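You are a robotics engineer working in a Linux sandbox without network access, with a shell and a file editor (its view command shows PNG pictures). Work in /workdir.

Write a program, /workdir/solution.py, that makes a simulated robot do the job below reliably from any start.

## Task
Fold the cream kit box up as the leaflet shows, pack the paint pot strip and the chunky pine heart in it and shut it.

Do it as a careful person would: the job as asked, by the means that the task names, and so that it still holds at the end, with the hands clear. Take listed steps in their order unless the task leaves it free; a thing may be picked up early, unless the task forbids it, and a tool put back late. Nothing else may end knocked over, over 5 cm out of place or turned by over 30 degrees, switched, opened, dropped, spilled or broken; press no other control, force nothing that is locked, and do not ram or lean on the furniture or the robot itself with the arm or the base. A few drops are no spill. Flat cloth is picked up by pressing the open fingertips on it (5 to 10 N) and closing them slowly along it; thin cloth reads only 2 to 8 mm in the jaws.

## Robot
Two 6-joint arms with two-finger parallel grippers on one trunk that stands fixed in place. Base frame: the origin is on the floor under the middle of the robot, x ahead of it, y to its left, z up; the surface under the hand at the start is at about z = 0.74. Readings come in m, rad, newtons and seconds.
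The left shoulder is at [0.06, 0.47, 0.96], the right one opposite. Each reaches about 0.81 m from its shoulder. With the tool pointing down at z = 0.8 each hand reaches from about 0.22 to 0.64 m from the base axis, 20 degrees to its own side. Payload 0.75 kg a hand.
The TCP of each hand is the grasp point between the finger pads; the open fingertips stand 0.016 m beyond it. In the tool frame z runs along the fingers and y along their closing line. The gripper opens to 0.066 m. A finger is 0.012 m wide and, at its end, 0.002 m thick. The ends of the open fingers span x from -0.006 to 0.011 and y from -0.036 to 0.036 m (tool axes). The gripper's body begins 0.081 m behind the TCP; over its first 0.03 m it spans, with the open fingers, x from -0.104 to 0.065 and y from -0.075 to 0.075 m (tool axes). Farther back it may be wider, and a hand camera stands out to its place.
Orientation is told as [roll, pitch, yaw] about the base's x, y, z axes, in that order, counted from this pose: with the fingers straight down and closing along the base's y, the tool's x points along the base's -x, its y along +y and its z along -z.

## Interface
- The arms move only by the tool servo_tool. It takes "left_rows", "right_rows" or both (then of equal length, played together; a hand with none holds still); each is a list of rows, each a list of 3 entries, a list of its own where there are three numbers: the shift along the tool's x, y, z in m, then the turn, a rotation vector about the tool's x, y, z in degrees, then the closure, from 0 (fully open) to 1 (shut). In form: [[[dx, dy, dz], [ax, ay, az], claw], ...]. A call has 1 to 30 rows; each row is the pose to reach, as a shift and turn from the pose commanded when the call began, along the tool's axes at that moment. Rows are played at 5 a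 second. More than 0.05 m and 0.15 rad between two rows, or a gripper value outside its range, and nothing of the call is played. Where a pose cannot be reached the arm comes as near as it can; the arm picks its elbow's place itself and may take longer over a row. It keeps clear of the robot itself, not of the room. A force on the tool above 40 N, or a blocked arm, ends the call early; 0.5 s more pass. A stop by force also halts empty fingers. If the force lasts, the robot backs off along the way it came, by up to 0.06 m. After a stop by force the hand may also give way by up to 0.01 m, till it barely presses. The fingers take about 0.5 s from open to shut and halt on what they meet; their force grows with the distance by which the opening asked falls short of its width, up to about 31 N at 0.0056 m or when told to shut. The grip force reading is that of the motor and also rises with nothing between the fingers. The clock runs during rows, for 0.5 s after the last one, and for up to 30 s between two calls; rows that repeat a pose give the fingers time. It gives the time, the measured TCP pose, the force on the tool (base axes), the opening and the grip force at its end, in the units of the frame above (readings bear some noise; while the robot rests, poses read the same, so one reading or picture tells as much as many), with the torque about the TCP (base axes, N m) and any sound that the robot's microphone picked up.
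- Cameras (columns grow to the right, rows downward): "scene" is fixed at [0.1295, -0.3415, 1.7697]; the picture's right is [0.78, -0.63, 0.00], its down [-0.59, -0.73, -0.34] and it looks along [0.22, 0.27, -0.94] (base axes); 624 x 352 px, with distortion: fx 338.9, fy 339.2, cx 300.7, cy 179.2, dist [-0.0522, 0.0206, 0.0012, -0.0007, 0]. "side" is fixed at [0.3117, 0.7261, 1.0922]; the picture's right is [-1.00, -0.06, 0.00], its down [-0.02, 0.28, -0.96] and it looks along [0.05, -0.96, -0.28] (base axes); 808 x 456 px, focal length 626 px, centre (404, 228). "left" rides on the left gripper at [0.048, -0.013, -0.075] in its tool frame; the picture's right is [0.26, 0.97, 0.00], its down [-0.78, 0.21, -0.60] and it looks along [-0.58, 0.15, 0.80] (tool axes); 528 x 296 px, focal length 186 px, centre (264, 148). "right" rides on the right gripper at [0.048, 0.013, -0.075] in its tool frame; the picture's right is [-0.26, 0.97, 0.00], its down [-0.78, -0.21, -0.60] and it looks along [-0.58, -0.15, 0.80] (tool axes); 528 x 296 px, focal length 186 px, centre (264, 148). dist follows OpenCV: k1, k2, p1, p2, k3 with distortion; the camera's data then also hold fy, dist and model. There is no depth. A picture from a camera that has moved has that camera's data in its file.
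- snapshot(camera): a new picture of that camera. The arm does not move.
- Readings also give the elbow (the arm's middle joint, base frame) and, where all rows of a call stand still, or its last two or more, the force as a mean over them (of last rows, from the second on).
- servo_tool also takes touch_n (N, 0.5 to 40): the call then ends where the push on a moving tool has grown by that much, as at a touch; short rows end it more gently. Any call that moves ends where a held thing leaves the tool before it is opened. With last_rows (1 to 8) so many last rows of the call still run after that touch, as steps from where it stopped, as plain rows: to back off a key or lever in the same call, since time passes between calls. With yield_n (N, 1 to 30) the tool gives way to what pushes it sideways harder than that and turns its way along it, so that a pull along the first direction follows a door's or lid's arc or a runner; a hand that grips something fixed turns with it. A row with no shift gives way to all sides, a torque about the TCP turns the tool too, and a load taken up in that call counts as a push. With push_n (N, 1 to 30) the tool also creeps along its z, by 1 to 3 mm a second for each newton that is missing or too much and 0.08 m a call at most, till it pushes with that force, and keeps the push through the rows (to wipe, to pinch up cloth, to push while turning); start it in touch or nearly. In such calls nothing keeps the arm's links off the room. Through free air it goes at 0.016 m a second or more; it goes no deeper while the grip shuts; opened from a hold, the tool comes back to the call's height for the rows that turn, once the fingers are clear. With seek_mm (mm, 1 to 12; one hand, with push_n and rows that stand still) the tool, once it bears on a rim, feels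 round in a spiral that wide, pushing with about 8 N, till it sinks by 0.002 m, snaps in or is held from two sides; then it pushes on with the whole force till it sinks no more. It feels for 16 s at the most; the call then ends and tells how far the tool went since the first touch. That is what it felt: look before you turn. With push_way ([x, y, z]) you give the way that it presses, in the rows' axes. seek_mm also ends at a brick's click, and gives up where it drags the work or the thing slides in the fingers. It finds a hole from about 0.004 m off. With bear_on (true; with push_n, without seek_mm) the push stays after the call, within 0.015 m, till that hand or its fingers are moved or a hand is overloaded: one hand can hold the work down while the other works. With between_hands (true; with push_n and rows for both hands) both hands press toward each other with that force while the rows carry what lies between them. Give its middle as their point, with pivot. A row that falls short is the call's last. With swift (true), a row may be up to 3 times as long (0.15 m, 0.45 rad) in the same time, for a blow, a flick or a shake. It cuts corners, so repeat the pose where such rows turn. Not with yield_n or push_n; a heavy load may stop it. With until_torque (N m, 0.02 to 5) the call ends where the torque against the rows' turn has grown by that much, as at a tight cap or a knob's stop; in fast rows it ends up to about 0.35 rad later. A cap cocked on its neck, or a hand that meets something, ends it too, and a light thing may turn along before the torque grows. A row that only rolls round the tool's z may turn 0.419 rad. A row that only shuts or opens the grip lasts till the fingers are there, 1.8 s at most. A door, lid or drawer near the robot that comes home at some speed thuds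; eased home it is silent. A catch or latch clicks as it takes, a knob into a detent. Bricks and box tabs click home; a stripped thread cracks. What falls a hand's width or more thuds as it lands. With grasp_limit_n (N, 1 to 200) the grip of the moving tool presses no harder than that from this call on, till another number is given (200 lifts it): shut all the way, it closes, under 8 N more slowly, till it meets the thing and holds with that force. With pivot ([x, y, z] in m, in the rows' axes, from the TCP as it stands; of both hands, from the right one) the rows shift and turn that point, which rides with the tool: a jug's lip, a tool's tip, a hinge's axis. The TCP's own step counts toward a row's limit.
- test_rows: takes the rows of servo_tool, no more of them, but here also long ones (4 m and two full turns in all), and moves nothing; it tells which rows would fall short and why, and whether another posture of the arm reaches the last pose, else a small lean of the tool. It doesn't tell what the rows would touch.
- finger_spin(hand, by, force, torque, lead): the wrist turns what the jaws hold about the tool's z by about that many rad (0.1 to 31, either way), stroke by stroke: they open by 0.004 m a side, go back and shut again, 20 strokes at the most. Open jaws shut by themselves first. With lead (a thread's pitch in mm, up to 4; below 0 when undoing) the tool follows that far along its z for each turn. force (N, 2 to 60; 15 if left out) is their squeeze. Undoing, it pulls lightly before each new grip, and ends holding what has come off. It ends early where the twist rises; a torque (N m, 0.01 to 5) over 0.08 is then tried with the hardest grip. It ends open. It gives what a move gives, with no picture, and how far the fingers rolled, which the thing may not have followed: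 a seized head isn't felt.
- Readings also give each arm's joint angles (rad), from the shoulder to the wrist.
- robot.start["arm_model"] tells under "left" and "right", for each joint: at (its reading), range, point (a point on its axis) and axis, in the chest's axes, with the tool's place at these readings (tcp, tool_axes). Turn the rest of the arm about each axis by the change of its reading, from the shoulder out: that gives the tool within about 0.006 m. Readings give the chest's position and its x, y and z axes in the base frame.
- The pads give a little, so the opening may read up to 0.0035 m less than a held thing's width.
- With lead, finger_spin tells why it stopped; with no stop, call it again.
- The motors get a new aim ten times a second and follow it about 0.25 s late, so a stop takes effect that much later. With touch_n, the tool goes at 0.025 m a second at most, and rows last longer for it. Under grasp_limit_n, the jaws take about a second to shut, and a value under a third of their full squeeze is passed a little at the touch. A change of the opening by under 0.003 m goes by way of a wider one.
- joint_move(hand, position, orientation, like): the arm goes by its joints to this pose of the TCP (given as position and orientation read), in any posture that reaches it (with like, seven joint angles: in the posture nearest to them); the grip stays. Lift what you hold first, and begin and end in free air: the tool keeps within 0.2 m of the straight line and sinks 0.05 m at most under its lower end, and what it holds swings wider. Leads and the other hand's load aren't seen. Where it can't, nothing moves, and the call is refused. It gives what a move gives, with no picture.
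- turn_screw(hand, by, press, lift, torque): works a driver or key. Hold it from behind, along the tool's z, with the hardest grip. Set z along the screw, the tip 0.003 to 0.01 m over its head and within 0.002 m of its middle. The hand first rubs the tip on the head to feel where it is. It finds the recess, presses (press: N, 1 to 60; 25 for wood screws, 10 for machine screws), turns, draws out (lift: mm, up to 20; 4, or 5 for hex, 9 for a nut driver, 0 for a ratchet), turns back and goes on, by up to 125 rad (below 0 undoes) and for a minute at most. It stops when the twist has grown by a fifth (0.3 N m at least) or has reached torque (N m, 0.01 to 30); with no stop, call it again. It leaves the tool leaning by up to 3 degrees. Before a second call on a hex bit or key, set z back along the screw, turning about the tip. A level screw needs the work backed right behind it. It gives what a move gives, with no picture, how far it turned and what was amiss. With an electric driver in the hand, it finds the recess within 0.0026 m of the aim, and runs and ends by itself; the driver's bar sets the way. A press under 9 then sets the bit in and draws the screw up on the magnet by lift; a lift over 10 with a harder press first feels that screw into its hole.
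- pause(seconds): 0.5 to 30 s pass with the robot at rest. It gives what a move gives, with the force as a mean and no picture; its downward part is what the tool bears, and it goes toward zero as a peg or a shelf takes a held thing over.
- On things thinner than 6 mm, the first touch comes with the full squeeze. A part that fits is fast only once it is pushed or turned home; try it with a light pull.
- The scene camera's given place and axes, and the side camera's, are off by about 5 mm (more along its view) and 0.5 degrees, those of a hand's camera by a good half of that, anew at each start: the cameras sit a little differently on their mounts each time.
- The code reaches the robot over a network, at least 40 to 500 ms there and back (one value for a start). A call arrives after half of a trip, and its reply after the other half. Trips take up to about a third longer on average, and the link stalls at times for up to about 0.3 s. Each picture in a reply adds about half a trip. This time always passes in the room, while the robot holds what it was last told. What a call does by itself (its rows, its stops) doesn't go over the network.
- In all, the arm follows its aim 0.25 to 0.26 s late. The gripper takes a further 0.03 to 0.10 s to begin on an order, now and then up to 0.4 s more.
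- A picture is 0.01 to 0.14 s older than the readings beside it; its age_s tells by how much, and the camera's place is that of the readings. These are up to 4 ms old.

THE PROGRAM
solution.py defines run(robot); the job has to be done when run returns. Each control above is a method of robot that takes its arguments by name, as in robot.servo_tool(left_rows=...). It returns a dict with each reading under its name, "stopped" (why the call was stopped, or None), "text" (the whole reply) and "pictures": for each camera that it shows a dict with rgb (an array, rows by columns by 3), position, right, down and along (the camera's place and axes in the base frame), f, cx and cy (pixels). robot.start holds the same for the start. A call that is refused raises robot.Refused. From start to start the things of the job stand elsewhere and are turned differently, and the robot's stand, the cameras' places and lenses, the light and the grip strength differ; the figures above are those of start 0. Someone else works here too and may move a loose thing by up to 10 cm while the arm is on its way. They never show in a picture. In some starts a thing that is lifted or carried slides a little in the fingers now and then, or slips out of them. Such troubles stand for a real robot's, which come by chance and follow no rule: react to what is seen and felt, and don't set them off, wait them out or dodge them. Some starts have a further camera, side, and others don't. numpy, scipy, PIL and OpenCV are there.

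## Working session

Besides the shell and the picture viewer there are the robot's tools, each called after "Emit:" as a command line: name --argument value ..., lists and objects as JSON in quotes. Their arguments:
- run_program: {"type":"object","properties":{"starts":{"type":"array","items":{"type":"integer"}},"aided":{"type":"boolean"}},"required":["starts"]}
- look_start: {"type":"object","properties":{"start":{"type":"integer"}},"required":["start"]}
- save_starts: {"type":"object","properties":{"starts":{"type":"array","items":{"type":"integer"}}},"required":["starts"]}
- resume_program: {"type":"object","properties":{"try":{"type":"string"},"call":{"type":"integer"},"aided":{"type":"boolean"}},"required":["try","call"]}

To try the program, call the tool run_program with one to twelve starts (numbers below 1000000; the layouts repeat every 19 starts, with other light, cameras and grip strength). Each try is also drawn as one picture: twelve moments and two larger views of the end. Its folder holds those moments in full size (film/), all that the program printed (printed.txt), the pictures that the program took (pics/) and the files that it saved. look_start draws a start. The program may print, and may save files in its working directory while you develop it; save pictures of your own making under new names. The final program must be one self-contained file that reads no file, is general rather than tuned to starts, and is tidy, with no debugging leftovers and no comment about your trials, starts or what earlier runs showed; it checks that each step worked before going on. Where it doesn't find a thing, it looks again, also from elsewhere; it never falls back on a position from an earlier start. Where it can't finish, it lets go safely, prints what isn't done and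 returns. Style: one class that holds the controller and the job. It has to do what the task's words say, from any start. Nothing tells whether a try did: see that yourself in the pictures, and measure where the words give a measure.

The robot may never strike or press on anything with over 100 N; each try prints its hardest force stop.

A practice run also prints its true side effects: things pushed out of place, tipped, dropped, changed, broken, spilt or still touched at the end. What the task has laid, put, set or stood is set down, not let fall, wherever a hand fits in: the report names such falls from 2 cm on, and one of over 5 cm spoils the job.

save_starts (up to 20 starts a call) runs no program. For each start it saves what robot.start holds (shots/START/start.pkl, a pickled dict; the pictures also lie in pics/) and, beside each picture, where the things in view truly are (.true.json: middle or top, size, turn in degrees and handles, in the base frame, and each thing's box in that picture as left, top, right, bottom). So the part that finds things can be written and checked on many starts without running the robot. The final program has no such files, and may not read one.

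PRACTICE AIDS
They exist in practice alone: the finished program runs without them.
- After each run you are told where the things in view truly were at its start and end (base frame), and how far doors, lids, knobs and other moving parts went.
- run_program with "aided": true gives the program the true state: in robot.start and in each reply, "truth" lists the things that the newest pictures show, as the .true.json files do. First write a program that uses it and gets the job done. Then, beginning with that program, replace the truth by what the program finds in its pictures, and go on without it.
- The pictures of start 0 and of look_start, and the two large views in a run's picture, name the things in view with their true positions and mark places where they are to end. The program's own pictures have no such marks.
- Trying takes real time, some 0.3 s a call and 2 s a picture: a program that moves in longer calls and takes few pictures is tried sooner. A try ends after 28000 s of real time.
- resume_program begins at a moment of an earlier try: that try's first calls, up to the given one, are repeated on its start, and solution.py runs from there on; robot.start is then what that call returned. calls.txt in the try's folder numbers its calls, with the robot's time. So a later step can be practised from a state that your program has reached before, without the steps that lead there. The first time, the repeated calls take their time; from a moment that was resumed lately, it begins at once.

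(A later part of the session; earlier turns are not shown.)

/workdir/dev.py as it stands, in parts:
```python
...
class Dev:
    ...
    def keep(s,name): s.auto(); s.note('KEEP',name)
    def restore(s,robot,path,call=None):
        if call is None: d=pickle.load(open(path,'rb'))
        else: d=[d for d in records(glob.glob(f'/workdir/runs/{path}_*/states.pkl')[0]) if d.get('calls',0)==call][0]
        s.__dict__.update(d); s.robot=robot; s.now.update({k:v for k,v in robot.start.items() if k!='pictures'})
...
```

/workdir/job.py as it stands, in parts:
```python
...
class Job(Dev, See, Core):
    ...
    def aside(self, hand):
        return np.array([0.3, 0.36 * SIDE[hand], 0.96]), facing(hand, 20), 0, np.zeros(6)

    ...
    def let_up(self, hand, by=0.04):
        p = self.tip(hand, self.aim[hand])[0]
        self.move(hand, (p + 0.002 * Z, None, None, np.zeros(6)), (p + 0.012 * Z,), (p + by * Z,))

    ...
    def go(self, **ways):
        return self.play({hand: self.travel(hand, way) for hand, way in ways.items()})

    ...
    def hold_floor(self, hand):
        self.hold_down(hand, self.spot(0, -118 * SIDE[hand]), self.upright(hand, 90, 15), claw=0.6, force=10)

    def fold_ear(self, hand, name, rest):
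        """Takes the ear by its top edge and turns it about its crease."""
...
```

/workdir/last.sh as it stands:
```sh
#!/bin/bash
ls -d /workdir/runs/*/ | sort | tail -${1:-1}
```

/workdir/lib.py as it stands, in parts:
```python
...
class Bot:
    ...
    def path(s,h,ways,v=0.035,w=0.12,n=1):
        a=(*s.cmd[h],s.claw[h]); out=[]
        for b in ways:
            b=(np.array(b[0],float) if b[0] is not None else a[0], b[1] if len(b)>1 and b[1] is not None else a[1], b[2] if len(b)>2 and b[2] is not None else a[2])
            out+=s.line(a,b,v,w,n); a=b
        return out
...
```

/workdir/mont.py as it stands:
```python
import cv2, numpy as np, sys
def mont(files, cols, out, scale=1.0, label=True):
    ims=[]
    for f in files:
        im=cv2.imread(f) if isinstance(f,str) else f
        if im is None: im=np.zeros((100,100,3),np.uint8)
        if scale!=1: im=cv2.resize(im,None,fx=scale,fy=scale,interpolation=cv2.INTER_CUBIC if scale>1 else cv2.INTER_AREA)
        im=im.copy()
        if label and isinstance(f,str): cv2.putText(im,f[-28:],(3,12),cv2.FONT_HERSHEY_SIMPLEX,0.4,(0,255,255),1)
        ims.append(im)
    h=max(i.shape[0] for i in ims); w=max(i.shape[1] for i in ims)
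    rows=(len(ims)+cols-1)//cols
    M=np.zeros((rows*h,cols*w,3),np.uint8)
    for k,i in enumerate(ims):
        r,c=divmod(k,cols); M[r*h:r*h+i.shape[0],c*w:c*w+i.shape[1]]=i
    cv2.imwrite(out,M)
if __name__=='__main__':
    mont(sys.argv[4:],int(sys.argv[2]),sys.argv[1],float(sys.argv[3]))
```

```bash
cd /workdir; cat core.py; cat dev.py; cat show.sh
```

```text
import numpy as np
from scipy.spatial.transform import Rotation

HANDS = ("left", "right")
JOINTS = [0, 1, 3, 4, 5, 6]
DOWN = np.diag([-1.0, 1.0, -1.0])
TIP = np.array([0.003, 0, 0.0175])
GAP = 0.066
PLAY = np.radians([0.14, 0.8, 0.48, 0.1, 0.22, 0.2])
SAG = np.radians(0.128)
GIVE = np.radians([0.85, 0.25, 0.22, 0.6, 0.4, 1.2])


def unit(v):
    v = np.asarray(v, float)
    return v / np.linalg.norm(v)


def turn(w):
    """Rotation matrix of a rotation vector."""
    a = np.sqrt(w[0] ** 2 + w[1] ** 2 + w[2] ** 2)
    if a < 1e-12:
        return np.eye(3)
    k = np.array([[0, -w[2], w[1]], [w[2], 0, -w[0]], [-w[1], w[0], 0]]) / a
    return np.eye(3) + np.sin(a) * k + (1 - np.cos(a)) * k @ k


def about(axis, degrees):
    return turn(unit(axis) * np.radians(degrees))


def rotvec(R):
    return Rotation.from_matrix(R).as_rotvec()


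class Core:
    def __init__(self, robot):
        self.robot = robot
        self.now = {k: v for k, v in robot.start.items() if k != "pictures"}
        self.arm = {}
        chest = np.array(robot.start["chest position"])
        for hand in HANDS:
            m = robot.start["arm_model"][hand]
            self.arm[hand] = dict(
                at=np.array(m["at"])[JOINTS], range=np.array(m["range"])[JOINTS],
                point=np.array(m["point"])[JOINTS] + chest, axis=[unit(m["axis"][j]) for j in JOINTS],
                tcp=np.array(m["tcp"]) + chest, axes=Rotation.from_matrix(np.array(m["tool_axes"]).T).as_matrix())
        self.error = {h: np.zeros(15) for h in HANDS}
        self.aim = {h: self.arm[h]["at"].copy() for h in HANDS}
        self.lead = {h: np.zeros(6) for h in HANDS}
        self.sent = {h: self.reading(h) for h in HANDS}
        self.claw = {h: 0.0 for h in HANDS}
        self.load = {h: np.zeros(6) for h in HANDS}
        self.bent = {h: self.aim[h].copy() for h in HANDS}

    def chain(self, hand, q):
        arm = self.arm[hand]
        R, t, points, axes = np.eye(3), np.zeros(3), [], []
        for point, axis, angle in zip(arm["point"], arm["axis"], q - arm["at"]):
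            points.append(R @ point + t)
            axes.append(R @ axis)
            R = R @ turn(axis * angle)
            t = points[-1] - R @ point
        return R @ arm["tcp"] + t, R @ arm["axes"], np.array(points), np.array(axes)

    def inverse(self, hand, p, R, q):
        low, high = self.arm[hand]["range"].T
        for _ in range(40):
            at, facing, points, axes = self.chain(hand, q)
            miss = np.r_[p - at, 0.2 * rotvec(R @ facing.T)]
            if np.linalg.norm(miss) < 2e-5:
                break
            J = np.hstack([np.cross(axes, at - points), 0.2 * axes]).T
            step = np.linalg.solve(J.T @ J + 2e-5 * np.eye(6), J.T @ miss)
            q = np.clip(q + step * min(1, 0.3 / np.abs(step).max()), low + 0.02, high - 0.02)
        return q, np.linalg.norm(miss)

    def sag(self, hand, q):
        """How far the arm's own weight bends each joint."""
        p, R, points, axes = self.chain(hand, q)
        loads = [(1, 0.8, 0.3 * points[1] + 0.7 * points[2]), (2, 0.35, (points[2] + points[3]) / 2),
                 (3, 0.4, (points[3] + points[4]) / 2), (5, 0.67, p - 0.118 * R[:, 2])]
        return SAG * np.array([sum(np.cross(at - points[i], [0, 0, -9.81 * kg]) @ axes[i] for link, kg, at in loads if link >= i)
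                               for i in range(6)])

    def reading(self, hand):
        return (np.array(self.now[hand + "_position"]),
                Rotation.from_euler("xyz", self.now[hand + "_orientation"]).as_matrix() @ DOWN)

    def joints(self, hand):
        return self.inverse(hand, *self.reading(hand), np.array(self.now[hand + "_joint angles"])[JOINTS])[0]

    def tip(self, hand, q=None):
        p, R = self.chain(hand, (self.joints(hand) if q is None else q) + self.error[hand][:6])[:2]
        return p + R @ TIP + self.error[hand][6:9], R

    def solve(self, hand, p, R, q=None):
        offset = self.error[hand][:6]
        q, miss = self.inverse(hand, p - R @ TIP - self.error[hand][6:9], R, (self.aim[hand] if q is None else q) + offset)
        return q - offset, miss

    def route(self, hand, ways, step=0.03, swing=0.1, pace=0.34):
        """Joint rows along straight legs through (place, axes, closure, wrench); None keeps what is."""
        q, claw, load = self.aim[hand], self.claw[hand], self.load[hand]
        p, R = self.tip(hand, q)
        rows = []
        for way in ways:
            p1, R1, claw1, load1 = [a if a is not None else b for a, b in zip((*way, None, None, None), (p, R, claw, load))]
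            w = rotvec(R.T @ R1)
            n = int(max(np.linalg.norm(p1 - p) / step, np.linalg.norm(w) / swing, abs(claw1 - claw) / pace,
                        np.linalg.norm(load1 - load) / 8) + 0.999) or 1
            for t in np.arange(1, n + 1) / n:
                q, miss = self.solve(hand, p + (p1 - p) * t, R @ turn(w * t), q)
                if miss > 0.002:
                    self.note("short", hand, np.round(p + (p1 - p) * t, 3), round(miss, 4), np.round(np.degrees(q)))
                rows.append((q, claw + (claw1 - claw) * t, load + (load1 - load) * t))
            p, R, claw, load = np.array(p1), R1, claw1, load1
        if claw != self.claw[hand] and len(rows) > 1:
            claws = [self.claw[hand]] + [row[1] for row in rows]
            rows = [(q, claw, load) for (q, _, load), claw in zip(rows + rows[-1:], claws)]
        return rows

    def command(self, hand, q, claw, load):
        """The pose to ask for, so that the soft arm gets to q and pushes with the wrench load."""
        p, R, points, axes = self.chain(hand, q)
        bent = q + GIVE * (np.hstack([np.cross(axes, p + R @ TIP - points), axes]) @ load)
        self.lead[hand] = np.clip(self.lead[hand] + 4 * (bent - self.bent[hand]), -PLAY, PLAY)
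        self.aim[hand], self.bent[hand], self.claw[hand], self.load[hand] = q, bent, claw, load
        return self.chain(hand, bent + self.lead[hand] - self.sag(hand, q))[:2]

    def play(self, routes, **options):
        """Plays the routes of one or both hands together; tells whether they ran to their end."""
        last = {hand: (*self.sent[hand], self.claw[hand]) for hand in routes}
        steps = []
        for i in range(max(len(rows) for rows in routes.values())):
            new = {}
            for hand, rows in routes.items():
                row = rows[min(i, len(rows) - 1)]
                new[hand] = (*self.command(hand, *row), row[1])
            spins = {hand: rotvec(last[hand][1].T @ new[hand][1]) for hand in routes}
            parts = int(max(max(np.linalg.norm(new[h][0] - last[h][0]) / 0.049, np.linalg.norm(spins[h]) / 0.148) for h in routes)) + 1
            for t in np.arange(1, parts + 1) / parts:
                steps.append({h: (p + t * (new[h][0] - p), R @ turn(t * spins[h]), claw + t * (new[h][2] - claw)) for h, (p, R, claw) in last.items()})
            last = new
        for first in range(0, len(steps), 30):
            call = {}
            for hand in routes:
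                p0, R0 = self.sent[hand]
                poses = [step[hand] for step in steps[first:first + 30]]
                call[hand + "_rows"] = [[(R0.T @ (p - p0)).tolist(), np.degrees(rotvec(R0.T @ R)).tolist(), float(np.clip(claw, 0, 1))]
                                        for p, R, claw in poses]
                self.sent[hand] = poses[-1][:2]
            reply = self.call("servo_tool", **call, **options)
            if any("out of reach" in key for key in reply):
                for hand in routes:
                    self.jump(hand, self.joints(hand))
                return False
            if reply["stopped"]:
                for hand in routes:
                    self.rest(hand, self.reading(hand), self.joints(hand))
                return False
        return True

    def rest(self, hand, pose, q):
        self.sent[hand], self.aim[hand], self.bent[hand] = pose, q, q
        self.lead[hand], self.load[hand] = np.zeros(6), np.zeros(6)

    def call(self, name, **arguments):
        reply = getattr(self.robot, name)(**arguments)
        self.now.update(reply)
        return reply

    def move(self, hand, *ways, step=0.03, swing=0.1, pace=0.34, **options):
        return self.play({hand: self.route(hand, ways, step, swing, pace)}, **options)

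    def jump(self, hand, q):
        p, R = self.chain(hand, q - self.sag(hand, q))[:2]
        self.call("joint_move", hand=hand, position=p.tolist(), orientation=Rotation.from_matrix(R @ DOWN).as_euler("xyz").tolist(),
                  like=np.insert(q, 2, 0).tolist())
        self.rest(hand, (p, R), q)

    def note(self, *a):
        pass
import pickle, numpy as np, os, glob
from see import *
np.set_printoptions(suppress=True,linewidth=200)
def mm(v): return np.round(np.array(v)*1000,1)
NAME={'right side':'right side','left side':'left side','right front ear':'right front ear','left front ear':'left front ear','right back ear':'right back ear','left back ear':'left back ear','front wall':'front','wall top':'ridge','inner wall':'inner','back wall':'back','lid':'lid','right lid wing':'right wing','left lid wing':'left wing','lid flap':'flap'}
def short(n): return n if ' ' not in n else n[0].upper()+n.split()[1][0]
def draw(S,view,box,name):
    im=cv2.resize(view.rgb[...,::-1],None,fx=2,fy=2,interpolation=cv2.INTER_CUBIC)
    names,pts,nr,backed=S.rim_points(view,box)
    for u,b in zip(view.project(S.placed(frames(box),names,pts)),backed):
        if abs(u).max()<2000: cv2.circle(im,(int(u[0]*2+1),int(u[1]*2+1)),1,(255,0,0) if b else (0,0,255),-1)
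    cv2.imwrite(name,im)
class Dev:
    calls=0
    def note(s,*a):
        if a[0]=='short':
            if getattr(s,'shorted',-1)==s.calls: return
            s.shorted=s.calls
        with open('log.txt','a') as f: print(f"[{s.calls} {s.now.get('t'):.0f}]",*a,file=f)
    def call(s,name,**k):
        s.calls+=1; r=super().call(name,**k)
        for key in r:
            if not key.startswith(('left_','right_','chest','left joints','right joints')) and key not in('t','text','stopped','truth','pictures','taken','stops so far'): s.note('REPLY',key[:24],str(r[key])[:90])
        if name=='snapshot':
            with open('pics.pkl','ab') as f: pickle.dump(dict(call=s.calls,cam=k['camera'],pic=r['pictures'][k['camera']],now={a:b for a,b in s.now.items() if a not in('pictures','text','arm_model')},box=dict(getattr(s,'box',{})),error=s.error),f)
        return r
    def things(s): return {t['name'].replace('cream kit box ',''):t for t in s.now.get('truth',[])}
    def true_angles(s): t=s.things(); return {v:t[k]['now'] for k,v in NAME.items() if k in t}
    def angles(s):
        b=s.things().get('cream kit box',{})
        return ' '.join(f"{short(k)}={v:.0f}" for k,v in s.true_angles().items() if abs(v)>0.6)+(f" box={b['centre'][0]*1000:.0f},{b['centre'][1]*1000:.0f},{b['yaw']%360:.0f}" if b else '')+(f" tilt={b.get('tilt')}" if b.get('tilt') else '')
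    def believed(s): b=s.box; return f"{b['x']*1000:.1f},{b['y']*1000:.1f},{b['yaw']:.1f} "+' '.join(f"{short(k)}={v:.0f}" for k,v in b.items() if k in PANELS and abs(v)>0.6)
    def cheat(s):
        s.box.update(s.true_angles()); b=s.things().get('cream kit box')
        if b:
            new=np.array([*b['centre'][:2],b['yaw']%360])
            if getattr(s,'told',None) is not None:
                for k,d in zip(('x','y','yaw'),new-s.told): s.box[k]+=d
            s.told=new
    def shot(s,*cams):
        for c in cams: s.call('snapshot',camera=c)
    def stat(s,tag,hand):
        p,R=s.tip(hand); a,Ra=s.tip(hand,s.aim[hand]); B,o=frames(s.box)['floor']; o=o-0.001*Z
        s.note(tag,hand[0],'tip',mm(B.T@(p-o)),'lag',mm(B.T@(p-a)),'F',np.round(B.T@s.now[hand+'_wrist_force']),'op',mm(s.now[hand+'_opening']),s.now[hand+'_grip_force'],s.angles())
    def dump(s):
        d={k:v for k,v in s.__dict__.items() if k!='robot' and not callable(v)}; d['now']={k:v for k,v in s.now.items() if k not in('pictures','text')}
        return d
    def auto(s):
        with open('states.pkl','ab') as f: pickle.dump(s.dump(),f)
    def play(s,*a,**k): s.auto(); return super().play(*a,**k)
    def keep(s,name): s.auto(); s.note('KEEP',name)
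    def restore(s,robot,path,call=None):
        if call is None: d=pickle.load(open(path,'rb'))
        else: d=[d for d in records(glob.glob(f'/workdir/runs/{path}_*/states.pkl')[0]) if d.get('calls',0)==call][0]
        s.__dict__.update(d); s.robot=robot; s.now.update({k:v for k,v in robot.start.items() if k!='pictures'})
def records(path):
    with open(path,'rb') as f:
        while True:
            try: yield pickle.load(f)
            except EOFError: return
#!/bin/bash
# show.sh [cam] [n] [cols] [scale]
d=$(/workdir/last.sh); sed 's/  */ /g;s/, 0.741//;s/\[ /[/g' $d/log.txt | sed "s/ | .*box=/ | /" | grep -v "check True" | cut -c1-200
[ -n "$1" ] && python3 /workdir/mont.py /workdir/v/a.png ${3:-4} ${4:-0.7} $(ls $d/pics/*.png | grep -v '/000_' | grep -E "$1" | tail -${2:-4})
exit 0
```

```bash
cd /workdir; cat job.py; cat solution.py
```

```text
from dev import *
SIDE = {"left": 1, "right": -1}
sind = lambda a: np.sin(np.radians(a))
cosd = lambda a: np.cos(np.radians(a))


def facing(hand, spin=0, lean=0, pitch=0):
    """Tool axes: spun so that the camera is toward the other hand at 90, the wrist leaning to the own side and back."""
    return about(Y, -pitch) @ about(X, -SIDE[hand] * lean) @ about(Z, SIDE[hand] * spin) @ DOWN


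class Job(Dev, See, Core):
    def __init__(self, robot):
        super().__init__(robot)
        self.mount, self.sights, self.fingers = {}, [], {}

    def both(self, ways, **options):
        return self.play({hand: self.route(hand, legs, 0.04, 0.12) for hand, legs in ways.items()}, **options)

    def aside(self, hand):
        return np.array([0.3, 0.36 * SIDE[hand], 0.96]), facing(hand, 20), 0, np.zeros(6)

    def begin(self):
        for hand in HANDS:
            self.fingers[hand] = self.find_fingers(hand, self.look(hand, self.robot.start["pictures"][hand]))
            self.error[hand][9:] = self.fingers[hand][0]
            self.jump(hand, self.joints(hand))
        self.both({hand: [self.aside(hand)] for hand in HANDS})
        self.box, score = self.match_blank(View(self.call("snapshot", camera="scene")["pictures"]["scene"]))

    def study(self, hand, y, poses):
        for spin, lean, pitch, x, out, z in poses:
            self.both({hand: [(np.array([x, y + SIDE[hand] * out, TABLE + z]), facing(hand, spin, lean, pitch), 0)]})
            ok = self.sight(hand, self.look(hand))
            self.note("sight", hand, ok, self.fit)
        self.calibrate()
        self.note("cal", self.believed(), self.angles(), "rms", self.fit[0][30:].std().round(2), np.round(self.error[hand] * np.r_[[57.3] * 6, [1000] * 6, [57.3] * 3], 1))

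    def spot(self, x, y, z=0, panel="floor"):
        """The base frame place of a point of the box, given in mm on a panel of the drawing and above its inner face."""
        R, t = frames(self.box)[panel]
        return t + R @ np.array([x, y, z + 1]) / 1000

    def upright(self, hand, spin=0, lean=0, pitch=0):
        return about(Z, self.box["yaw"] - 180) @ facing(hand, spin, lean, pitch)

    def touch(self, hand, force=4):
        """From just above a surface, presses on it with this force and no more."""
        p, R = self.tip(hand, self.aim[hand])
        self.move(hand, (p, R, None, np.r_[-4 * Z, 0, 0, 0]))
        p[2] = self.tip(hand)[0][2]
        self.move(hand, (p, R, None, np.r_[-force * Z, 0, 0, 0]))

    def hold_down(self, hand, at, R, claw=0.0, force=20):
        """Sets both fingertips on the card and presses."""
        at = at + Z * 0.005 * abs(R[2, 0])
        self.go(**{hand: (at + 0.03 * Z, R, claw)})
        self.move(hand, (at,), step=0.008)
        self.touch(hand, force)
        self.stat("hold", hand)

    def let_up(self, hand, by=0.04):
        p = self.tip(hand, self.aim[hand])[0]
        self.move(hand, (p + 0.002 * Z, None, None, np.zeros(6)), (p + 0.012 * Z,), (p + by * Z,))

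    def drag(self, hand, x, y, yaw):
        p, R = self.tip(hand)
        spin = about(Z, yaw - self.box["yaw"])
        goal = np.array([x, y, 0]) + spin @ (p - [self.box["x"], self.box["y"], 0])
        aim = np.r_[goal[:2], self.tip(hand, self.aim[hand])[0][2]]
        for _ in range(4):
            self.move(hand, (aim, spin @ R), step=0.012, swing=0.05)
            miss = (goal - self.tip(hand)[0]) * [1, 1, 0]
            if np.linalg.norm(miss) < 0.003:
                break
            aim = aim + miss * min(1, 0.015 / np.linalg.norm(miss))
        self.stat("dragged", hand)
        self.move(hand, (np.r_[self.tip(hand)[0][:2], aim[2]],))
        self.box.update(x=x, y=y, yaw=yaw); self.told=None

    def check(self, hands, doubts={}, reaches=(14, 8, 4, 2)):
        views = [self.look(hand) for hand in hands]
        self.cheat()
        ok = self.locate(views, {"x": 0.01, "y": 0.01, "yaw": 3, **doubts}, reaches)
        self.note("check", ok, self.fit, self.believed(), "|", self.angles())
        return ok

    def crease(self, name, along, R):
        """Gives the pose of a hand by where one fingertip is, in mm out from the panel's crease and above the card."""
        panel = PANELS[name]
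        B, t = frames(self.box)["floor"]
        out = B @ panel["way"]
        origin = t + B @ (panel["at"] + along / 1000 * np.abs(np.cross(Z, panel["way"]))) + Z * (CARD / 2 + 0.005 * abs(R[2, 0]))

        def pose(finger, u, z, gap=66, tilt=0, force=0, pull=0):
            arm = (cosd(tilt) * out + sind(tilt) * Z) * finger * gap / 2000
            push = -force * Z - pull * out
            return origin + (u * out + z * Z) / 1000 - arm, about(np.cross(out, Z), tilt) @ R, 1 - gap / 66, np.r_[push, np.cross(arm, push)]
        self.st = lambda tag, hand: self.tips(tag, hand, origin, out)
        return pose

    def tips(self, tag, hand, origin, out):
        p, R = self.tip(hand)
        y = R[:, 1] * np.sign(R[:, 1] @ out)
        M = np.array([out, Z])
        g = self.now[hand + "_opening"]
        self.note(tag, "in", mm(M @ (p - y * g / 2 - origin)), "out", mm(M @ (p + y * g / 2 - origin)), f"tilt {np.degrees(np.arcsin(y[2])):.1f}",
                  "F", np.round(M @ self.now[hand + "_wrist_force"]), mm(g), self.now[hand + "_grip_force"], self.angles())

    def posture(self, hand, p, R):
        """The arm's joints for a pose, with the wrist in its usual posture."""
        shoulder = self.arm[hand]["point"][0]
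        waist = SIDE[hand] * -np.arctan2(p[1] - shoulder[1], p[0] - shoulder[0])
        found = [self.solve(hand, p, R, np.array([waist, 0.4, 1.7, 0, 0.9, roll])) for roll in (-2, 0, 2)]
        return min(found, key=lambda f: 1000 * f[1] + abs(f[0][3]))

    def strain(self, hand, ways):
        """How hard the arm finds these poses, one after the other."""
        q, miss = self.posture(hand, *ways[0][:2])
        cost = 1000 * miss + 0.1 * abs(q[5])
        for way in ways[1:]:
            last, (q, miss) = q, self.solve(hand, *way[:2], q)
            cost += 1000 * miss + 0.1 * abs(q - last).max() + 10 * max(abs(q[5]) - 2.9, 0)
        return cost

    def travel(self, hand, way, height=0.09):
        """The rows that take a hand up, across by its joints and down to a pose."""
        p, R = self.tip(hand, self.aim[hand])
        rows = self.route(hand, [(np.r_[p[:2], max(p[2], TABLE + height)], R, None, np.zeros(6))], 0.04)
        over = np.r_[way[0][:2], max(way[0][2], TABLE + height)]
        start, end = rows[-1][0], self.posture(hand, over, way[1])[0]
        n = int(max(np.linalg.norm(over - p) / 0.04, abs(end - start).max() / 0.13, 2)) + 1
        for t in np.arange(1, n + 1) / n:
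            q = start + (end - start) * t
            at, facing = self.tip(hand, q)
            if at[2] < TABLE + height:
                q = self.solve(hand, np.r_[at[:2], TABLE + height], facing, q)[0]
            rows.append((q, self.claw[hand] + (way[2] - self.claw[hand]) * t, np.zeros(6)))
        n = int((over[2] - way[0][2]) / 0.025) + 1
        for t in np.arange(1, n + 1) / n:
            rows.append((self.solve(hand, over + (way[0] - over) * t, way[1], rows[-1][0])[0], way[2], np.zeros(6)))
        return rows

    def go(self, **ways):
        return self.play({hand: self.travel(hand, way) for hand, way in ways.items()})

    def shift(self, hand, x, y, yaw=180):
        for _ in range(3):
            if np.hypot(x - self.box["x"], y - self.box["y"]) < 0.006 and abs(yaw - self.box["yaw"]) < 2:
                break
            self.hold_down(hand, self.spot(0, -30 * SIDE[hand]), self.upright(hand, 0), force=8)
            self.drag(hand, x, y, yaw)
            self.let_up(hand, 0.08)
            self.check([hand])
            self.note("shifted", self.believed(), self.fit)

    def felt(self, hand, name, finger):
        """Where a fingertip is, in mm out from the panel's crease and above the card, and the opening."""
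        panel = PANELS[name]
        B, t = frames(self.box)["floor"]
        out = B @ panel["way"]
        p, R = self.tip(hand)
        gap = self.now[hand + "_opening"]
        at = p + finger * R[:, 1] * np.sign(R[:, 1] @ out) * gap / 2 - t - B @ panel["at"]
        return 1000 * at @ out, 1000 * at[2] - 1, 1000 * gap

    def straddle(self, hand, name, along, d, gap, tilt, top, force, first=None):
        """Sets one fingertip on the card, d mm inside a crease, with the other one beyond the panel's edge."""
        first = first or d - 3
        spin = 90 if PANELS[name]["way"][0] else 0
        spin = min((spin, spin - 180, spin + 180), key=lambda spin: self.strain(
            hand, [self.crease(name, along, self.upright(hand, spin))(-1, -d, 0, 60, t) for t in np.linspace(tilt, top, 4)]))
        self.go(**{hand: self.crease(name, along, self.upright(hand, spin))(-1, -first, 70, gap, tilt)})
        assert self.check([hand])
        pose = self.crease(name, along, self.upright(hand, spin))
        self.play({hand: self.route(hand, [pose(-1, -first, 25, gap, tilt), pose(-1, -d + 3, 10, gap, tilt)], 0.02)
                   + [self.route(hand, [pose(-1, -d, z, gap, tilt, f)])[-1] for z, f in ((5, 0), (1, 0), (0, force / 2), (0, force))]})
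        self.st(f"{name} {self.box.get(name, 0):.0f} d={d:.0f} {spin} down", hand)
        return pose

    def let_go(self, hand, name, pose, top):
        u, z, gap = self.felt(hand, name, -1)
        self.claw[hand] = 1 - gap / 66
        self.move(hand, pose(-1, u, z, min(gap + 4, 66), top, 8, -2), pose(-1, u, z, 66, top, 8, -2), pose(-1, u, z - 1, 66, 6, 8),
                  pose(-1, u, z, 66, 6), pose(-1, u + 2, 8, 66, 5), pose(-1, u + 8, 70, 66, 0), pace=0.1, grasp_limit_n=200)
        assert self.check([hand])
        self.note("left", self.angles())

    def angle(self, name):
        return self.box.get(name, 0) + (self.box.get("ridge", 0) if name == "inner" else 0)

    def pinch(self, hand, name, along, L, top=38, N=17, pull=3):
        a = self.angle(name)
        flat = a < 2.5
        d = min(5, 61 - L) if flat else 61 - L * cosd(a)
        t0 = -2.0 if flat else -1.0 if a < 8 else 0
        pose = self.straddle(hand, name, along, d, min(66, L + d + 6), t0, top, N)
        u, z, gap = self.felt(hand, name, -1)
        width = L * cosd(a) - u
        if flat:
            for tight in (width - 2.5, width - 5.7):
                self.move(hand, (*pose(-1, u, z, width, t0)[:2], 1 - tight / 66, pose(-1, u, z, width, t0, N, pull)[3]), pace=0.07)
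                if self.now[hand + "_grip_force"] > 4:
                    break
        else:
            way = pose(-1, u, z, width, t0, N, pull)
            self.play({hand: [(self.solve(hand, *way[:2])[0], 1, way[3])] * 4}, grasp_limit_n=5)
        self.st("shut", hand)
        u, z, gap = self.felt(hand, name, -1)
        ways = []
        for t in np.arange(t0 + 1, top, 1.5 if flat else 2.5):
            rise = L * sind(a)
            shrink = 0 if flat else (np.sqrt(L * L - (rise - u * sind(t)) ** 2) - u * cosd(t)) - (L * cosd(a) - u)
            ways.append(pose(-1, u, z + 2 * sind(t), gap + shrink, t, N, pull))
        self.move(hand, *[(p, R, None, load) for p, R, _, load in ways])
        self.shot(hand)
        self.st("up", hand)
        self.let_go(hand, name, pose, top)

    def sweep(self, hand, name, along, L, angle, top=24, N=13, pull=3):
        a = self.angle(name)
        d = min(64 - L * cosd(a + 10), 0.95 * L)
        pose = self.straddle(hand, name, along, d, 66, 2, top, N, min(d - 3, 58 - L * cosd(a)))
        u, z, gap = self.felt(hand, name, -1)
        z += 2 * sind(top)
        angle = min(angle, 87 + top + np.degrees(np.arcsin(min(-u * cosd(top) / L, 1))))
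        end = (-u * sind(angle) + z * cosd(angle)) / sind(angle - top) - 1
        self.move(hand, *[pose(-1, u, z, min(0.65 * L - u * cosd(t), 62), t, N, pull) for t in np.linspace(2, top, 3)],
                  pose(-1, u, z, end, top, N, pull), pace=0.08)
        self.shot(hand)
        self.st(f"swept {angle:.0f} {end:.0f}", hand)
        self.let_go(hand, name, pose, top)

    def bend(self, hand, name, along, L, rest):
        for _ in range(8):
            a = self.angle(name)
            if a > rest - 4:
                return
            if np.hypot(self.box["x"] - self.home[0], self.box["y"] - self.home[1]) > 0.015:
                self.shift(hand, *self.home)
            if a < 31:
                self.pinch(hand, name, along, L)
            else:
                self.sweep(hand, name, along, L, 12 + rest / 0.6)

    def hold_floor(self, hand):
        self.hold_down(hand, self.spot(0, -118 * SIDE[hand]), self.upright(hand, 90, 15), claw=0.6, force=10)

    def fold_ear(self, hand, name, rest):
        """Takes the ear by its top edge and turns it about its crease."""
        panel, side = PANELS[name], PANELS[name]["parent"]

        def pose(angle, flip, up=0, gap=0):
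            B, t = frames({**self.box, side: 85, name: angle})[name]
            top = B @ PANELS[side]["way"]
            at = t + B @ (PANELS[side]["at"] + PANELS[side]["way"] * (0.039 + up / 1000) + panel["way"] * 0.11)
            return at + 0.003 * np.cross(flip * B[:, 2], -top), np.array([np.cross(flip * B[:, 2], -top), flip * B[:, 2], -top]).T, 1 - gap / 66

        first, end = self.box.get(name, 0), 14 + rest / 0.6
        turns = np.linspace(first, end, 12)
        flip = min((1, -1), key=lambda flip: self.strain(hand, [pose(a, flip) for a in turns]) + max(-pose(a, flip)[1][0, 0] for a in turns))
        self.go(**{hand: pose(first, flip, 45, 40)})
        assert self.check([hand])
        self.move(hand, pose(first, flip, 0, 40), step=0.02)
        self.move(hand, pose(first, flip), pace=0.15)
        self.stat("grip", hand)
        self.move(hand, *[pose(a, flip) for a in turns[1:]], swing=0.13)
        self.shot(hand)
        self.stat("ear", hand)
        self.move(hand, *[pose(a, flip) for a in np.linspace(end, rest, 6)[1:]], swing=0.13)
        self.move(hand, pose(rest, flip, 0, 30), pose(rest, flip, 60, 66), pace=0.15)
        assert self.check([hand])
        self.note("left", self.angles())
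        assert self.box[name] > rest - 15

    def raise_front(self):
        """Lifts the front wall by the inner wall, which stands up from its end."""
        pose = self.crease("front", 0, self.upright("left"))
        self.go(left=pose(0, 60, 35, 40))
        self.move("left", pose(0, 58.3, 35, 0), pace=0.15)
        self.st("gripped", "left")
        ways = []
        for a in np.linspace(0, 66, 9)[1:]:
            tilt = 0.25 * a
            ways.append(pose(0, 58.3 * cosd(a) - 36 * sind(tilt), 58.3 * sind(a) + 36 * cosd(tilt) - 1, 0, tilt))
        self.move("left", *ways)
        self.shot("left")
        self.st("raised", "left")
        self.move("left", pose(0, 30, 88, 50, 10), pose(0, 35, 105, 66), pace=0.15)
        self.shot("left")
        self.st("raised", "left")

    def roll_front(self):
        """One pad scoops the front wall upright; then the other finger folds the inner wall down against it."""
        pose = self.crease("front", 0, self.upright("left"))
        self.move("left", pose(-1, 50, 110, 66, -45), pose(1, 46 + 45, 10 + 45, 66, -45), pose(1, 46, 10, 66, -45), step=0.02)
        self.move("left", *[pose(1, 48 * cosd(a), 48 * sind(a), 66, -45) for a in np.linspace(20, 90, 8)])
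        self.shot("left")
        self.st("upright", "left")
        ways = []
        for low, u, z in ((46, 31, 74), (36, 34, 59), (28, 34, 47), (26, 28, 35), (26, 17, 28), (26, 7, 25)):
            ways.append(pose(1, 1, low, np.hypot(u + 1, z - low), -np.degrees(np.arctan2(z - low, u + 1))))
        for way in ways:
            self.move("left", way, pace=0.1, step=0.008)
            self.shot("left")
            self.st("clamp", "left")
        self.move("left", pose(1, 12, 26, 34), pose(1, 12, 90, 34))
        self.shot("left", "scene")
        self.st("free", "left")


POSES = [(0, 0, -20, 0.30, 0, 0.16), (60, 20, 0, 0.34, 0.02, 0.12), (95, 0, 20, 0.40, 0.10, 0.10), (105, 25, 0, 0.36, 0.03, 0.11),
         (-60, 10, 0, 0.31, 0.12, 0.12), (-90, 30, -10, 0.33, 0.0, 0.09), (0, 30, 10, 0.33, 0.0, 0.09)]
import sys; sys.path.insert(0,'/workdir')
from job import *
def run(robot):
    j=Job.__new__(Job); j.restore(robot,'047',205)
    j.home=(0.35,0.0)
    j.shift('right',*j.home)
    for hand,other,end in (('right','left','back'),('left','right','front')):
        for side in ('left','right'):
            j.fold_ear(hand,f'{side} {end} ear',75 if end=='front' else 85)
        j.go(**{hand:j.aside(hand)})
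    j.keep('ears')
```

```bash
cd /workdir; cat see.py
```

```text
import cv2
from core import *

X, Y, Z = np.eye(3)
TABLE = 0.74
CARD = 0.002
# The blank in mm (x to the box's right, y toward its lid): parent panel, a point of the crease, the way
# from the crease into the panel, and the outline from one end of the crease to the other.
MIDDLE = {
    "floor": (None, (0, 0), (0, 1), [(76.2, -80.6), (76.2, 80.6)]),
    "front": ("floor", (0, -80.6), (0, -1), [(76, -80.6), (76, -133)]),
    "ridge": ("front", (0, -133), (0, -1), [(76, -133), (73, -138.9)]),
    "inner": ("ridge", (0, -138.9), (0, -1), [(73.2, -138.9), (70.7, -191), (61, -191), (61, -193), (25, -193), (25, -191)]),
    "back": ("floor", (0, 80.6), (0, 1), [(76, 80.6), (76, 133.1)]),
    "lid": ("back", (0, 133.1), (0, 1), [(76, 133.1), (72, 138), (72, 279), (72, 286.2)]),
    "flap": ("lid", (0, 286.2), (0, 1), [(67.5, 286.2), (56.5, 330)])}
PAIRED = {
    "side": ("floor", (76.2, 0), (1, 0), [(76.2, -77.4), (129, -77.4), (129, 77.4), (76.2, 77.4)]),
    "front ear": ("side", (103, -77.7), (0, -1), [(78, -77.7), (78, -136.1), (117.8, -136.1), (127.5, -116.6), (127.5, -77.7)]),
    "back ear": ("side", (103, 77.7), (0, 1), [(78, 77.7), (78, 136.1), (117.8, 136.1), (127.5, 116.6), (127.5, 77.7)]),
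    "wing": ("lid", (72, 210), (1, 0), [(72, 138), (84, 141), (100, 156), (110.6, 173), (117.3, 189), (117.3, 262.3), (72, 279.4)])}
# One open finger's outline in the tool frame: up the ridge, across the end and down the pad's edge.
FINGER = np.array([[12.27, 42.02, -4], [8.38, 32.78, 16], [-1.63, 32.64, 16], [-8.19, 34.28, -4]]) / 1000
# How far each reading may be off: six joints, the arm's stand, and the shift and turn of the camera on its mount.
DOUBT = np.r_[np.radians([1, 1, 1, 2, 3, 5]), [0.004] * 3, [0.003] * 3, [0.005] * 3]


def panels():
    """Every panel of the blank, in metres, with points along its cut edges and their outward normals."""
    found = {}
    for name, (parent, at, way, half) in MIDDLE.items():
        found[name] = parent, at, way, half + [(-x, y) for x, y in half[::-1]], 1
    for name, (parent, at, way, outline) in PAIRED.items():
        for hand, sign in (("right", 1), ("left", -1)):
            found[f"{hand} {name}"] = (parent if parent in MIDDLE else f"{hand} {parent}"), at, way, outline, sign
    for name, (parent, at, way, outline, sign) in found.items():
        outline = np.array(outline) * [sign, 1] / 1000
        spin = np.sign(cv2.contourArea(np.float32(outline * 1000), True))
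        points, normals = [], []
        for a, b in zip(outline, np.roll(outline, -1, 0)):
            length = np.linalg.norm(b - a)
            for t in np.arange(0.003, length - 0.0025, 0.004):
                points.append([*(a + (b - a) * t / length), 0])
                normals.append([spin * (b - a)[1] / length, -spin * (b - a)[0] / length, 0])
        found[name] = dict(parent=parent, at=np.array([sign * at[0], at[1], 0]) / 1000, way=np.array([sign * way[0], way[1], 0.0]),
                           outline=outline, points=np.array(points), normals=np.array(normals))
    return found


PANELS = panels()


def inside(outline, points):
    a, b = outline[None], np.roll(outline, -1, 0)[None]
    x, y = points[:, :1], points[:, 1:2]
    crossing = a[..., 0] + (y - a[..., 1]) * (b[..., 0] - a[..., 0]) / (b[..., 1] - a[..., 1] + 1e-12)
    return (((a[..., 1] > y) != (b[..., 1] > y)) & (x < crossing)).sum(1) % 2 == 1


def frames(box):
    """Turn and shift that take each panel from the flat drawing to the base frame."""
    placed = {"floor": (about(Z, box["yaw"]), np.array([box["x"], box["y"], TABLE + CARD / 2]))}
    for name, panel in PANELS.items():
        if panel["parent"]:
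            R, t = placed[panel["parent"]]
            fold = about(np.cross(panel["way"], Z), box.get(name, 0))
            placed[name] = R @ fold, t + R @ (panel["at"] - fold @ panel["at"])
    return placed


class View:
    """A picture together with the place of its camera."""

    def __init__(self, picture):
        self.lens = picture
        self.rgb = picture["rgb"]
        self.log = np.log(self.rgb.astype(np.float32) + 8)
        self.at = np.array(picture["position"])
        self.axes = Rotation.from_matrix(np.array([picture["right"], picture["down"], picture["along"]]).T).as_matrix()

    def project(self, points, nudge=np.zeros(6)):
        seen = (points - self.at - nudge[:3]) @ turn(nudge[3:]) @ self.axes
        depth = np.where(seen[..., 2] > 0.01, seen[..., 2], 1e-4)
        x, y = np.clip(seen[..., 0] / depth, -2.5, 2.5), np.clip(seen[..., 1] / depth, -2.5, 2.5)
        k1, k2, p1, p2, k3 = self.lens.get("dist", np.zeros(5))
        r = x * x + y * y
        swell = 1 + r * (k1 + r * (k2 + r * k3))
        x, y = x * swell + 2 * p1 * x * y + p2 * (r + 2 * x * x), y * swell + p1 * (r + 2 * y * y) + 2 * p2 * x * y
        return np.stack([self.lens["cx"] + self.lens["f"] * x, self.lens["cy"] + self.lens.get("fy", self.lens["f"]) * y], -1) - 0.5

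    def sample(self, pixels):
        """Logarithm of the colour at these pixels; black beyond the picture."""
        pixels = np.float32(pixels)
        return cv2.remap(self.log, pixels[..., 0], pixels[..., 1], cv2.INTER_LINEAR, borderValue=(2, 2, 2))

    def nudge(self, by):
        self.at, self.axes = self.at + by[:3], turn(by[3:]) @ self.axes


class See:
    def match_blank(self, view, near=None):
        """Lays the flat drawing over the table as the view shows it; gives the best place and its score."""
        cell = 0.004
        xs, ys = np.arange(-0.1, 1.0, cell), np.arange(-0.9, 0.7, cell)
        colour = view.sample(view.project(np.stack(np.broadcast_arrays(xs, ys[:, None], TABLE), -1)))
        pale, lit = colour[..., 2] - colour[..., 0], colour.mean(-1) > np.log(80)
        work = np.outer(abs(ys + 0.1) < 0.5, abs(xs - 0.4) < 0.2)
        if (lit & work).sum() < 500:
            return None, 0
        wood = np.percentile(pale[lit & work], 20)
        card = np.float32(np.where(lit, np.clip((pale - wood - 0.17) / 0.1, -1, 1), 0))
        best = None, 0
        for yaw in np.arange(0, 360, 3.0) if near is None else near["yaw"] + np.arange(-10, 11, 2.0):
            shape = np.zeros((185, 185), np.uint8)
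            for panel in PANELS.values():
                cv2.fillPoly(shape, [np.int32(16 * (92 + panel["outline"] @ about(Z, yaw)[:2, :2].T / cell))], 1, shift=4)
            shape = cv2.morphologyEx(shape, cv2.MORPH_CLOSE, np.ones((3, 3)))
            rim = np.float32(shape) - cv2.blur(np.float32(shape), (9, 9))
            score = cv2.filter2D(card, -1, rim / abs(rim).sum(), borderType=cv2.BORDER_CONSTANT)
            score *= work if near is None else np.hypot(xs - near["x"], ys[:, None] - near["y"]) < 0.07
            row, column = np.unravel_index(score.argmax(), score.shape)
            if score.max() > best[1]:
                best = dict(x=xs[column], y=ys[row], yaw=yaw), score.max()
        return best

    def rim_points(self, view, box):
        """Points on the box's edges that the view can see: panel, place on it, outward normal, and whether card lies behind."""
        placed = frames(box)
        names = np.concatenate([[name] * len(panel["points"]) for name, panel in PANELS.items()])
        normals = np.vstack([panel["normals"] for panel in PANELS.values()])
        points = np.vstack([panel["points"] + Z * CARD / 2 * np.sign((view.at - placed[name][1]) @ placed[name][0][:, 2])
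                            for name, panel in PANELS.items()])
        on, off = self.placed(placed, names, points - 0.001 * normals), self.placed(placed, names, points + 0.004 * normals)
        hidden, backed = np.zeros((2, len(points)), bool)
        for name, (R, t) in placed.items():
            eye = (view.at - t) @ R
            for where, found, limit in ((on, hidden, 0.975), (off, backed, 50)):
                ray = (where - view.at) @ R
                part = -eye[2] / (ray[:, 2] + 1e-12)
                found |= (names != name) & (part > 0) & (part < limit) & inside(PANELS[name]["outline"], eye + part[:, None] * ray)
        return names[~hidden], points[~hidden], normals[~hidden], backed[~hidden]

    def placed(self, placed, names, points):
        out = np.empty_like(points)
        for name, (R, t) in placed.items():
            out[names == name] = points[names == name] @ R.T + t
        return out

    def find_edges(self, view, box, reach):
        """Looks across each edge, up to reach pixels from where it is expected, for the step from card to wood."""
        names, points, normals, backed = self.rim_points(view, box)
        placed = frames(box)
        at, ahead, out = [view.project(self.placed(placed, names, points + 0.001 * way)) for way in (0, np.cross(Z, normals), normals)]
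        along = (ahead - at) / (np.linalg.norm(ahead - at, axis=1, keepdims=True) + 1e-9)
        across = along[:, ::-1] * [-1, 1]
        across *= np.sign(((out - at) * across).sum(1, keepdims=True))
        steps = np.arange(-reach - 3, reach + 3.01, 0.5)
        line = np.mean([view.sample(at[:, None] + steps[:, None] * across[:, None] + k * along[:, None]) for k in (-1.2, 0, 1.2)], 0)
        sums = np.cumsum(np.pad(line, ((0, 0), (1, 0), (0, 0))), 1)
        drop = (2 * sums[:, 4:-4] - sums[:, :-8] - sums[:, 8:]) / 4
        steps = steps[3:-4] + 0.25
        dark = cv2.blur(np.float32(line.mean(-1) < np.log(70)), (15, 1))[:, 3:-4] > 0.25
        strength = np.where(dark, 0, drop[..., 2] - drop[..., 0])
        best = np.clip(strength.argmax(1), 1, len(steps) - 2)
        a, b, c = [strength[np.arange(len(at)), best + k] for k in (-1, 0, 1)]
        offset = steps[best] + 0.25 * np.clip((a - c) / np.minimum(a - 2 * b + c, -1e-6), -2, 2)
        good = (b > 0.07) & ~backed & (abs(offset) < reach)
        self.expected = (~backed & ~dark[:, len(steps) // 2]).sum()
        return names[good], points[good], (at + offset[:, None] * across)[good], across[good]

    def place_camera(self, view, box, reaches=(12, 8, 5, 3, 2)):
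        """Moves the view's camera till the box's edges fit; gives the weight of the fit, or None if it is poor."""
        for reach in reaches:
            names, points, pixels, across = self.find_edges(view, box, reach)
            if len(points) < 30:
                return None
            points = self.placed(frames(box), names, points)
            for _ in range(4):
                misses = [((view.project(points, by) - pixels) * across).sum(1) for by in np.vstack([np.zeros(6), 1e-5 * np.eye(6)])]
                miss, slopes = misses[0], (np.array(misses[1:]) - misses[0]).T / 1e-5
                weighted = slopes / (1 + (miss / max(0.4, reach / 5)) ** 2)[:, None]
                view.nudge(-np.linalg.solve(weighted.T @ slopes + reach * np.diag([3e3] * 3 + [1e2] * 3), weighted.T @ miss))
        self.fit = len(points), self.expected, np.median(abs(miss))
        return weighted.T @ slopes if (abs(miss) < 1).sum() > 0.6 * self.expected else None

    def camera(self, hand, q, error):
        p, R = self.chain(hand, q + error[:6])[:2]
        at, axes = self.mount[hand]
        return p + error[6:9] + R @ (at + error[9:12]), R @ turn(error[12:]) @ axes

    def look(self, hand, picture=None):
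        view = View(picture or self.call("snapshot", camera=hand)["pictures"][hand])
        p, R = self.reading(hand)
        self.mount.setdefault(hand, (R.T @ (view.at - p), R.T @ view.axes))
        view.q = self.joints(hand)
        view.at, view.axes = self.camera(hand, view.q, self.error[hand])
        return view

    def find_fingers(self, hand, view):
        """Tells how the camera sits on its mount from where the open fingers show: shift and turn, and their weight."""
        view = View(view.lens)
        view.at, view.axes = self.mount[hand]
        grey, by = view.rgb.astype(np.float32).mean(2), np.zeros(6)
        ends = np.array([finger[k:k + 2] for finger in (FINGER, FINGER[::-1] * [1, -1, 1]) for k in range(3)])
        points = (ends[:, :1] + np.linspace(0.15, 0.85, 10)[:, None] * (ends[:, 1:] - ends[:, :1])).reshape(-1, 3)
        prior = np.diag(1 / DOUBT[9:] ** 2)
        for reach in (16, 10, 6, 3, 2, 2):
            along = np.repeat(view.project(ends[:, 1], by) - view.project(ends[:, 0], by), 10, 0)
            across = along[:, ::-1] * [-1, 1] / np.linalg.norm(along, axis=1, keepdims=True)
            at, steps = view.project(points, by), np.arange(-reach - 2, reach + 2.01, 0.25)
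            across *= np.sign(across[15] @ (at[15] - at[5] / 2 - at[25] / 2))
            line = np.float32(at[:, None] + steps[:, None] * across[:, None])
            line = cv2.remap(grey, line[..., 0], line[..., 1], cv2.INTER_LINEAR)
            rise = np.maximum(line[:, 4:] - line[:, :-4], 0) * (line[:, :-4] < 90)
            rise *= abs(np.arange(rise.shape[1]) - rise.argmax(1)[:, None]) <= 6
            pixels = at + across * (rise @ steps[2:-2] / (rise.sum(1) + 1e-9))[:, None]
            for _ in range(3):
                misses = [((view.project(points, by + d) - pixels) * across).sum(1) for d in np.vstack([np.zeros(6), 1e-5 * np.eye(6)])]
                miss, slopes = misses[0], (np.array(misses[1:]) - misses[0]).T / 1e-5
                weighted = slopes * ((rise.max(1) > 15) / (0.4 + (miss / max(0.8, reach / 3)) ** 2))[:, None]
                by = by - np.linalg.solve(weighted.T @ slopes + prior, weighted.T @ miss + prior @ by)
        self.fit = np.median(abs(miss))
        return by, weighted.T @ slopes + prior

    def sight(self, hand, view):
        """Finds the flat blank in a hand's view, and keeps where that puts the camera as seen from the blank."""
        seen, score = self.match_blank(view, self.box)
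        if score < 0.08:
            return False
        R = about(Z, self.box["yaw"] - seen["yaw"])
        view.at, view.axes = R @ (view.at - [seen["x"], seen["y"], 0]) + [self.box["x"], self.box["y"], 0], R @ view.axes
        weight = self.place_camera(view, self.box)
        if weight is None:
            return False
        R, t = frames(self.box)["floor"]
        spread = np.linalg.inv(weight + np.eye(6)) + np.diag([0.0003] * 3 + [0.001] * 3) ** 2
        self.sights.append((hand, view.q, R.T @ (view.at - t), R.T @ view.axes, np.linalg.cholesky(np.linalg.inv(spread)).T))
        return True

    def calibrate(self):
        """Fits the errors of both arms, and the blank's place, to all sights of the blank and of the fingers."""
        def misses(guess):
            error = dict(zip(HANDS, guess[:30].reshape(2, 15) * DOUBT))
            R, t = about(Z, guess[32]), np.r_[guess[30:32] / 100, TABLE + CARD / 2]
            out = [guess[:30]]
            for hand, q, at, axes, weight in self.sights:
                p, facing = self.camera(hand, q, error[hand])
                out.append(weight @ np.r_[p - t - R @ at, rotvec(facing @ (R @ axes).T)])
            for hand, (by, weight) in self.fingers.items():
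                out.append(np.linalg.cholesky(weight).T @ (error[hand][9:] - by))
            return np.concatenate(out)

        guess = np.r_[self.error["left"] / DOUBT, self.error["right"] / DOUBT, 100 * self.box["x"], 100 * self.box["y"], self.box["yaw"]]
        for limit in (1e3, 1e3, 6, 3, 3):
            miss = misses(guess)
            slopes = np.array([misses(guess + by) - miss for by in 1e-4 * np.eye(len(guess))]).T / 1e-4
            weighted = slopes / (1 + (miss / limit) ** 2)[:, None]
            guess -= np.linalg.solve(weighted.T @ slopes, weighted.T @ miss)
        self.error = dict(zip(HANDS, guess[:30].reshape(2, 15) * DOUBT))
        self.box.update(x=guess[30] / 100, y=guess[31] / 100, yaw=guess[32])
        self.fit = miss, np.sqrt(np.diag(np.linalg.inv(weighted.T @ slopes)))

    def locate(self, views, doubts, reaches=(10, 6, 3, 2)):
        """Fits the named measures of the box, each doubted by so much, to the views; tells whether the edges fit."""
        keys, before = list(doubts), dict(self.box)
        scale = np.r_[list(doubts.values()), ([0.0005] * 3 + [0.002] * 3) * len(views)]
        guess = np.zeros(len(scale))
        state = lambda guess: {**before, **{key: before.get(key, 0) + by for key, by in zip(keys, guess * scale)}}
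        for reach in reaches:
            edges, expected = [], 0
            for view in views:
                edges.append(self.find_edges(view, state(guess), reach))
                expected += self.expected

            def misses(guess):
                placed, nudges = frames(state(guess)), (guess * scale)[len(keys):].reshape(-1, 6)
                return np.concatenate([((view.project(self.placed(placed, names, points), by) - pixels) * across).sum(1)
                                       for view, by, (names, points, pixels, across) in zip(views, nudges, edges)])

            if sum(len(found[0]) for found in edges) < 20:
                return False
            for _ in range(3):
                miss = misses(guess)
                slopes = np.array([misses(guess + by) - miss for by in 1e-3 * np.eye(len(guess))]).T / 1e-3
                weighted = slopes / (1 + (miss / max(0.5, reach / 4)) ** 2)[:, None]
                firmness = weighted.T @ slopes + np.eye(len(guess))
                guess -= np.linalg.solve(firmness, weighted.T @ miss + guess)
        self.doubt = dict(zip(keys, np.sqrt(np.diag(np.linalg.inv(firmness))) * scale))
        self.fit = int((abs(miss) < 1).sum()), int(expected), round(float(np.median(abs(miss))), 2)
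        if (abs(miss) < 1).sum() < 0.5 * expected:
            return False
        self.box = state(guess)
        return True
```

View /workdir/start0/pics/000_scene.png

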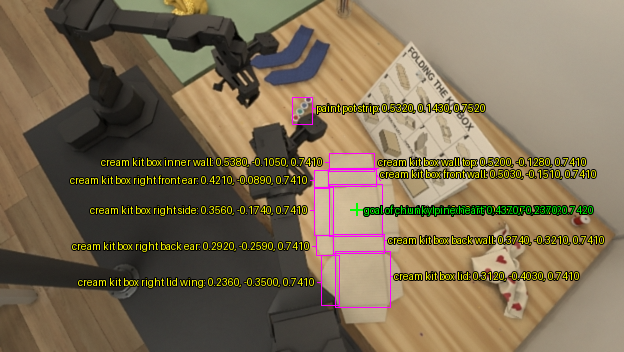

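```bash
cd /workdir
cat > solution.py <<'E'
import sys; sys.path.insert(0,'/workdir')
from job import *
def run(robot):
    j=Job.__new__(Job); j.restore(robot,'048',216)
    j.home=(0.35,0.0)
    for hand,other,end in (('right','left','back'),('left','right','front')):
        j.hold_floor(other)
        for side in ('left','right'):
            j.fold_ear(hand,f'{side} {end} ear',75 if end=='front' else 85)
        j.let_up(other)
        j.go(**{hand:j.aside(hand)})
    j.keep('ears')
E
cat last.sh
```

```text
#!/bin/bash
ls -d /workdir/runs/*/ | sort | tail -${1:-1}
```

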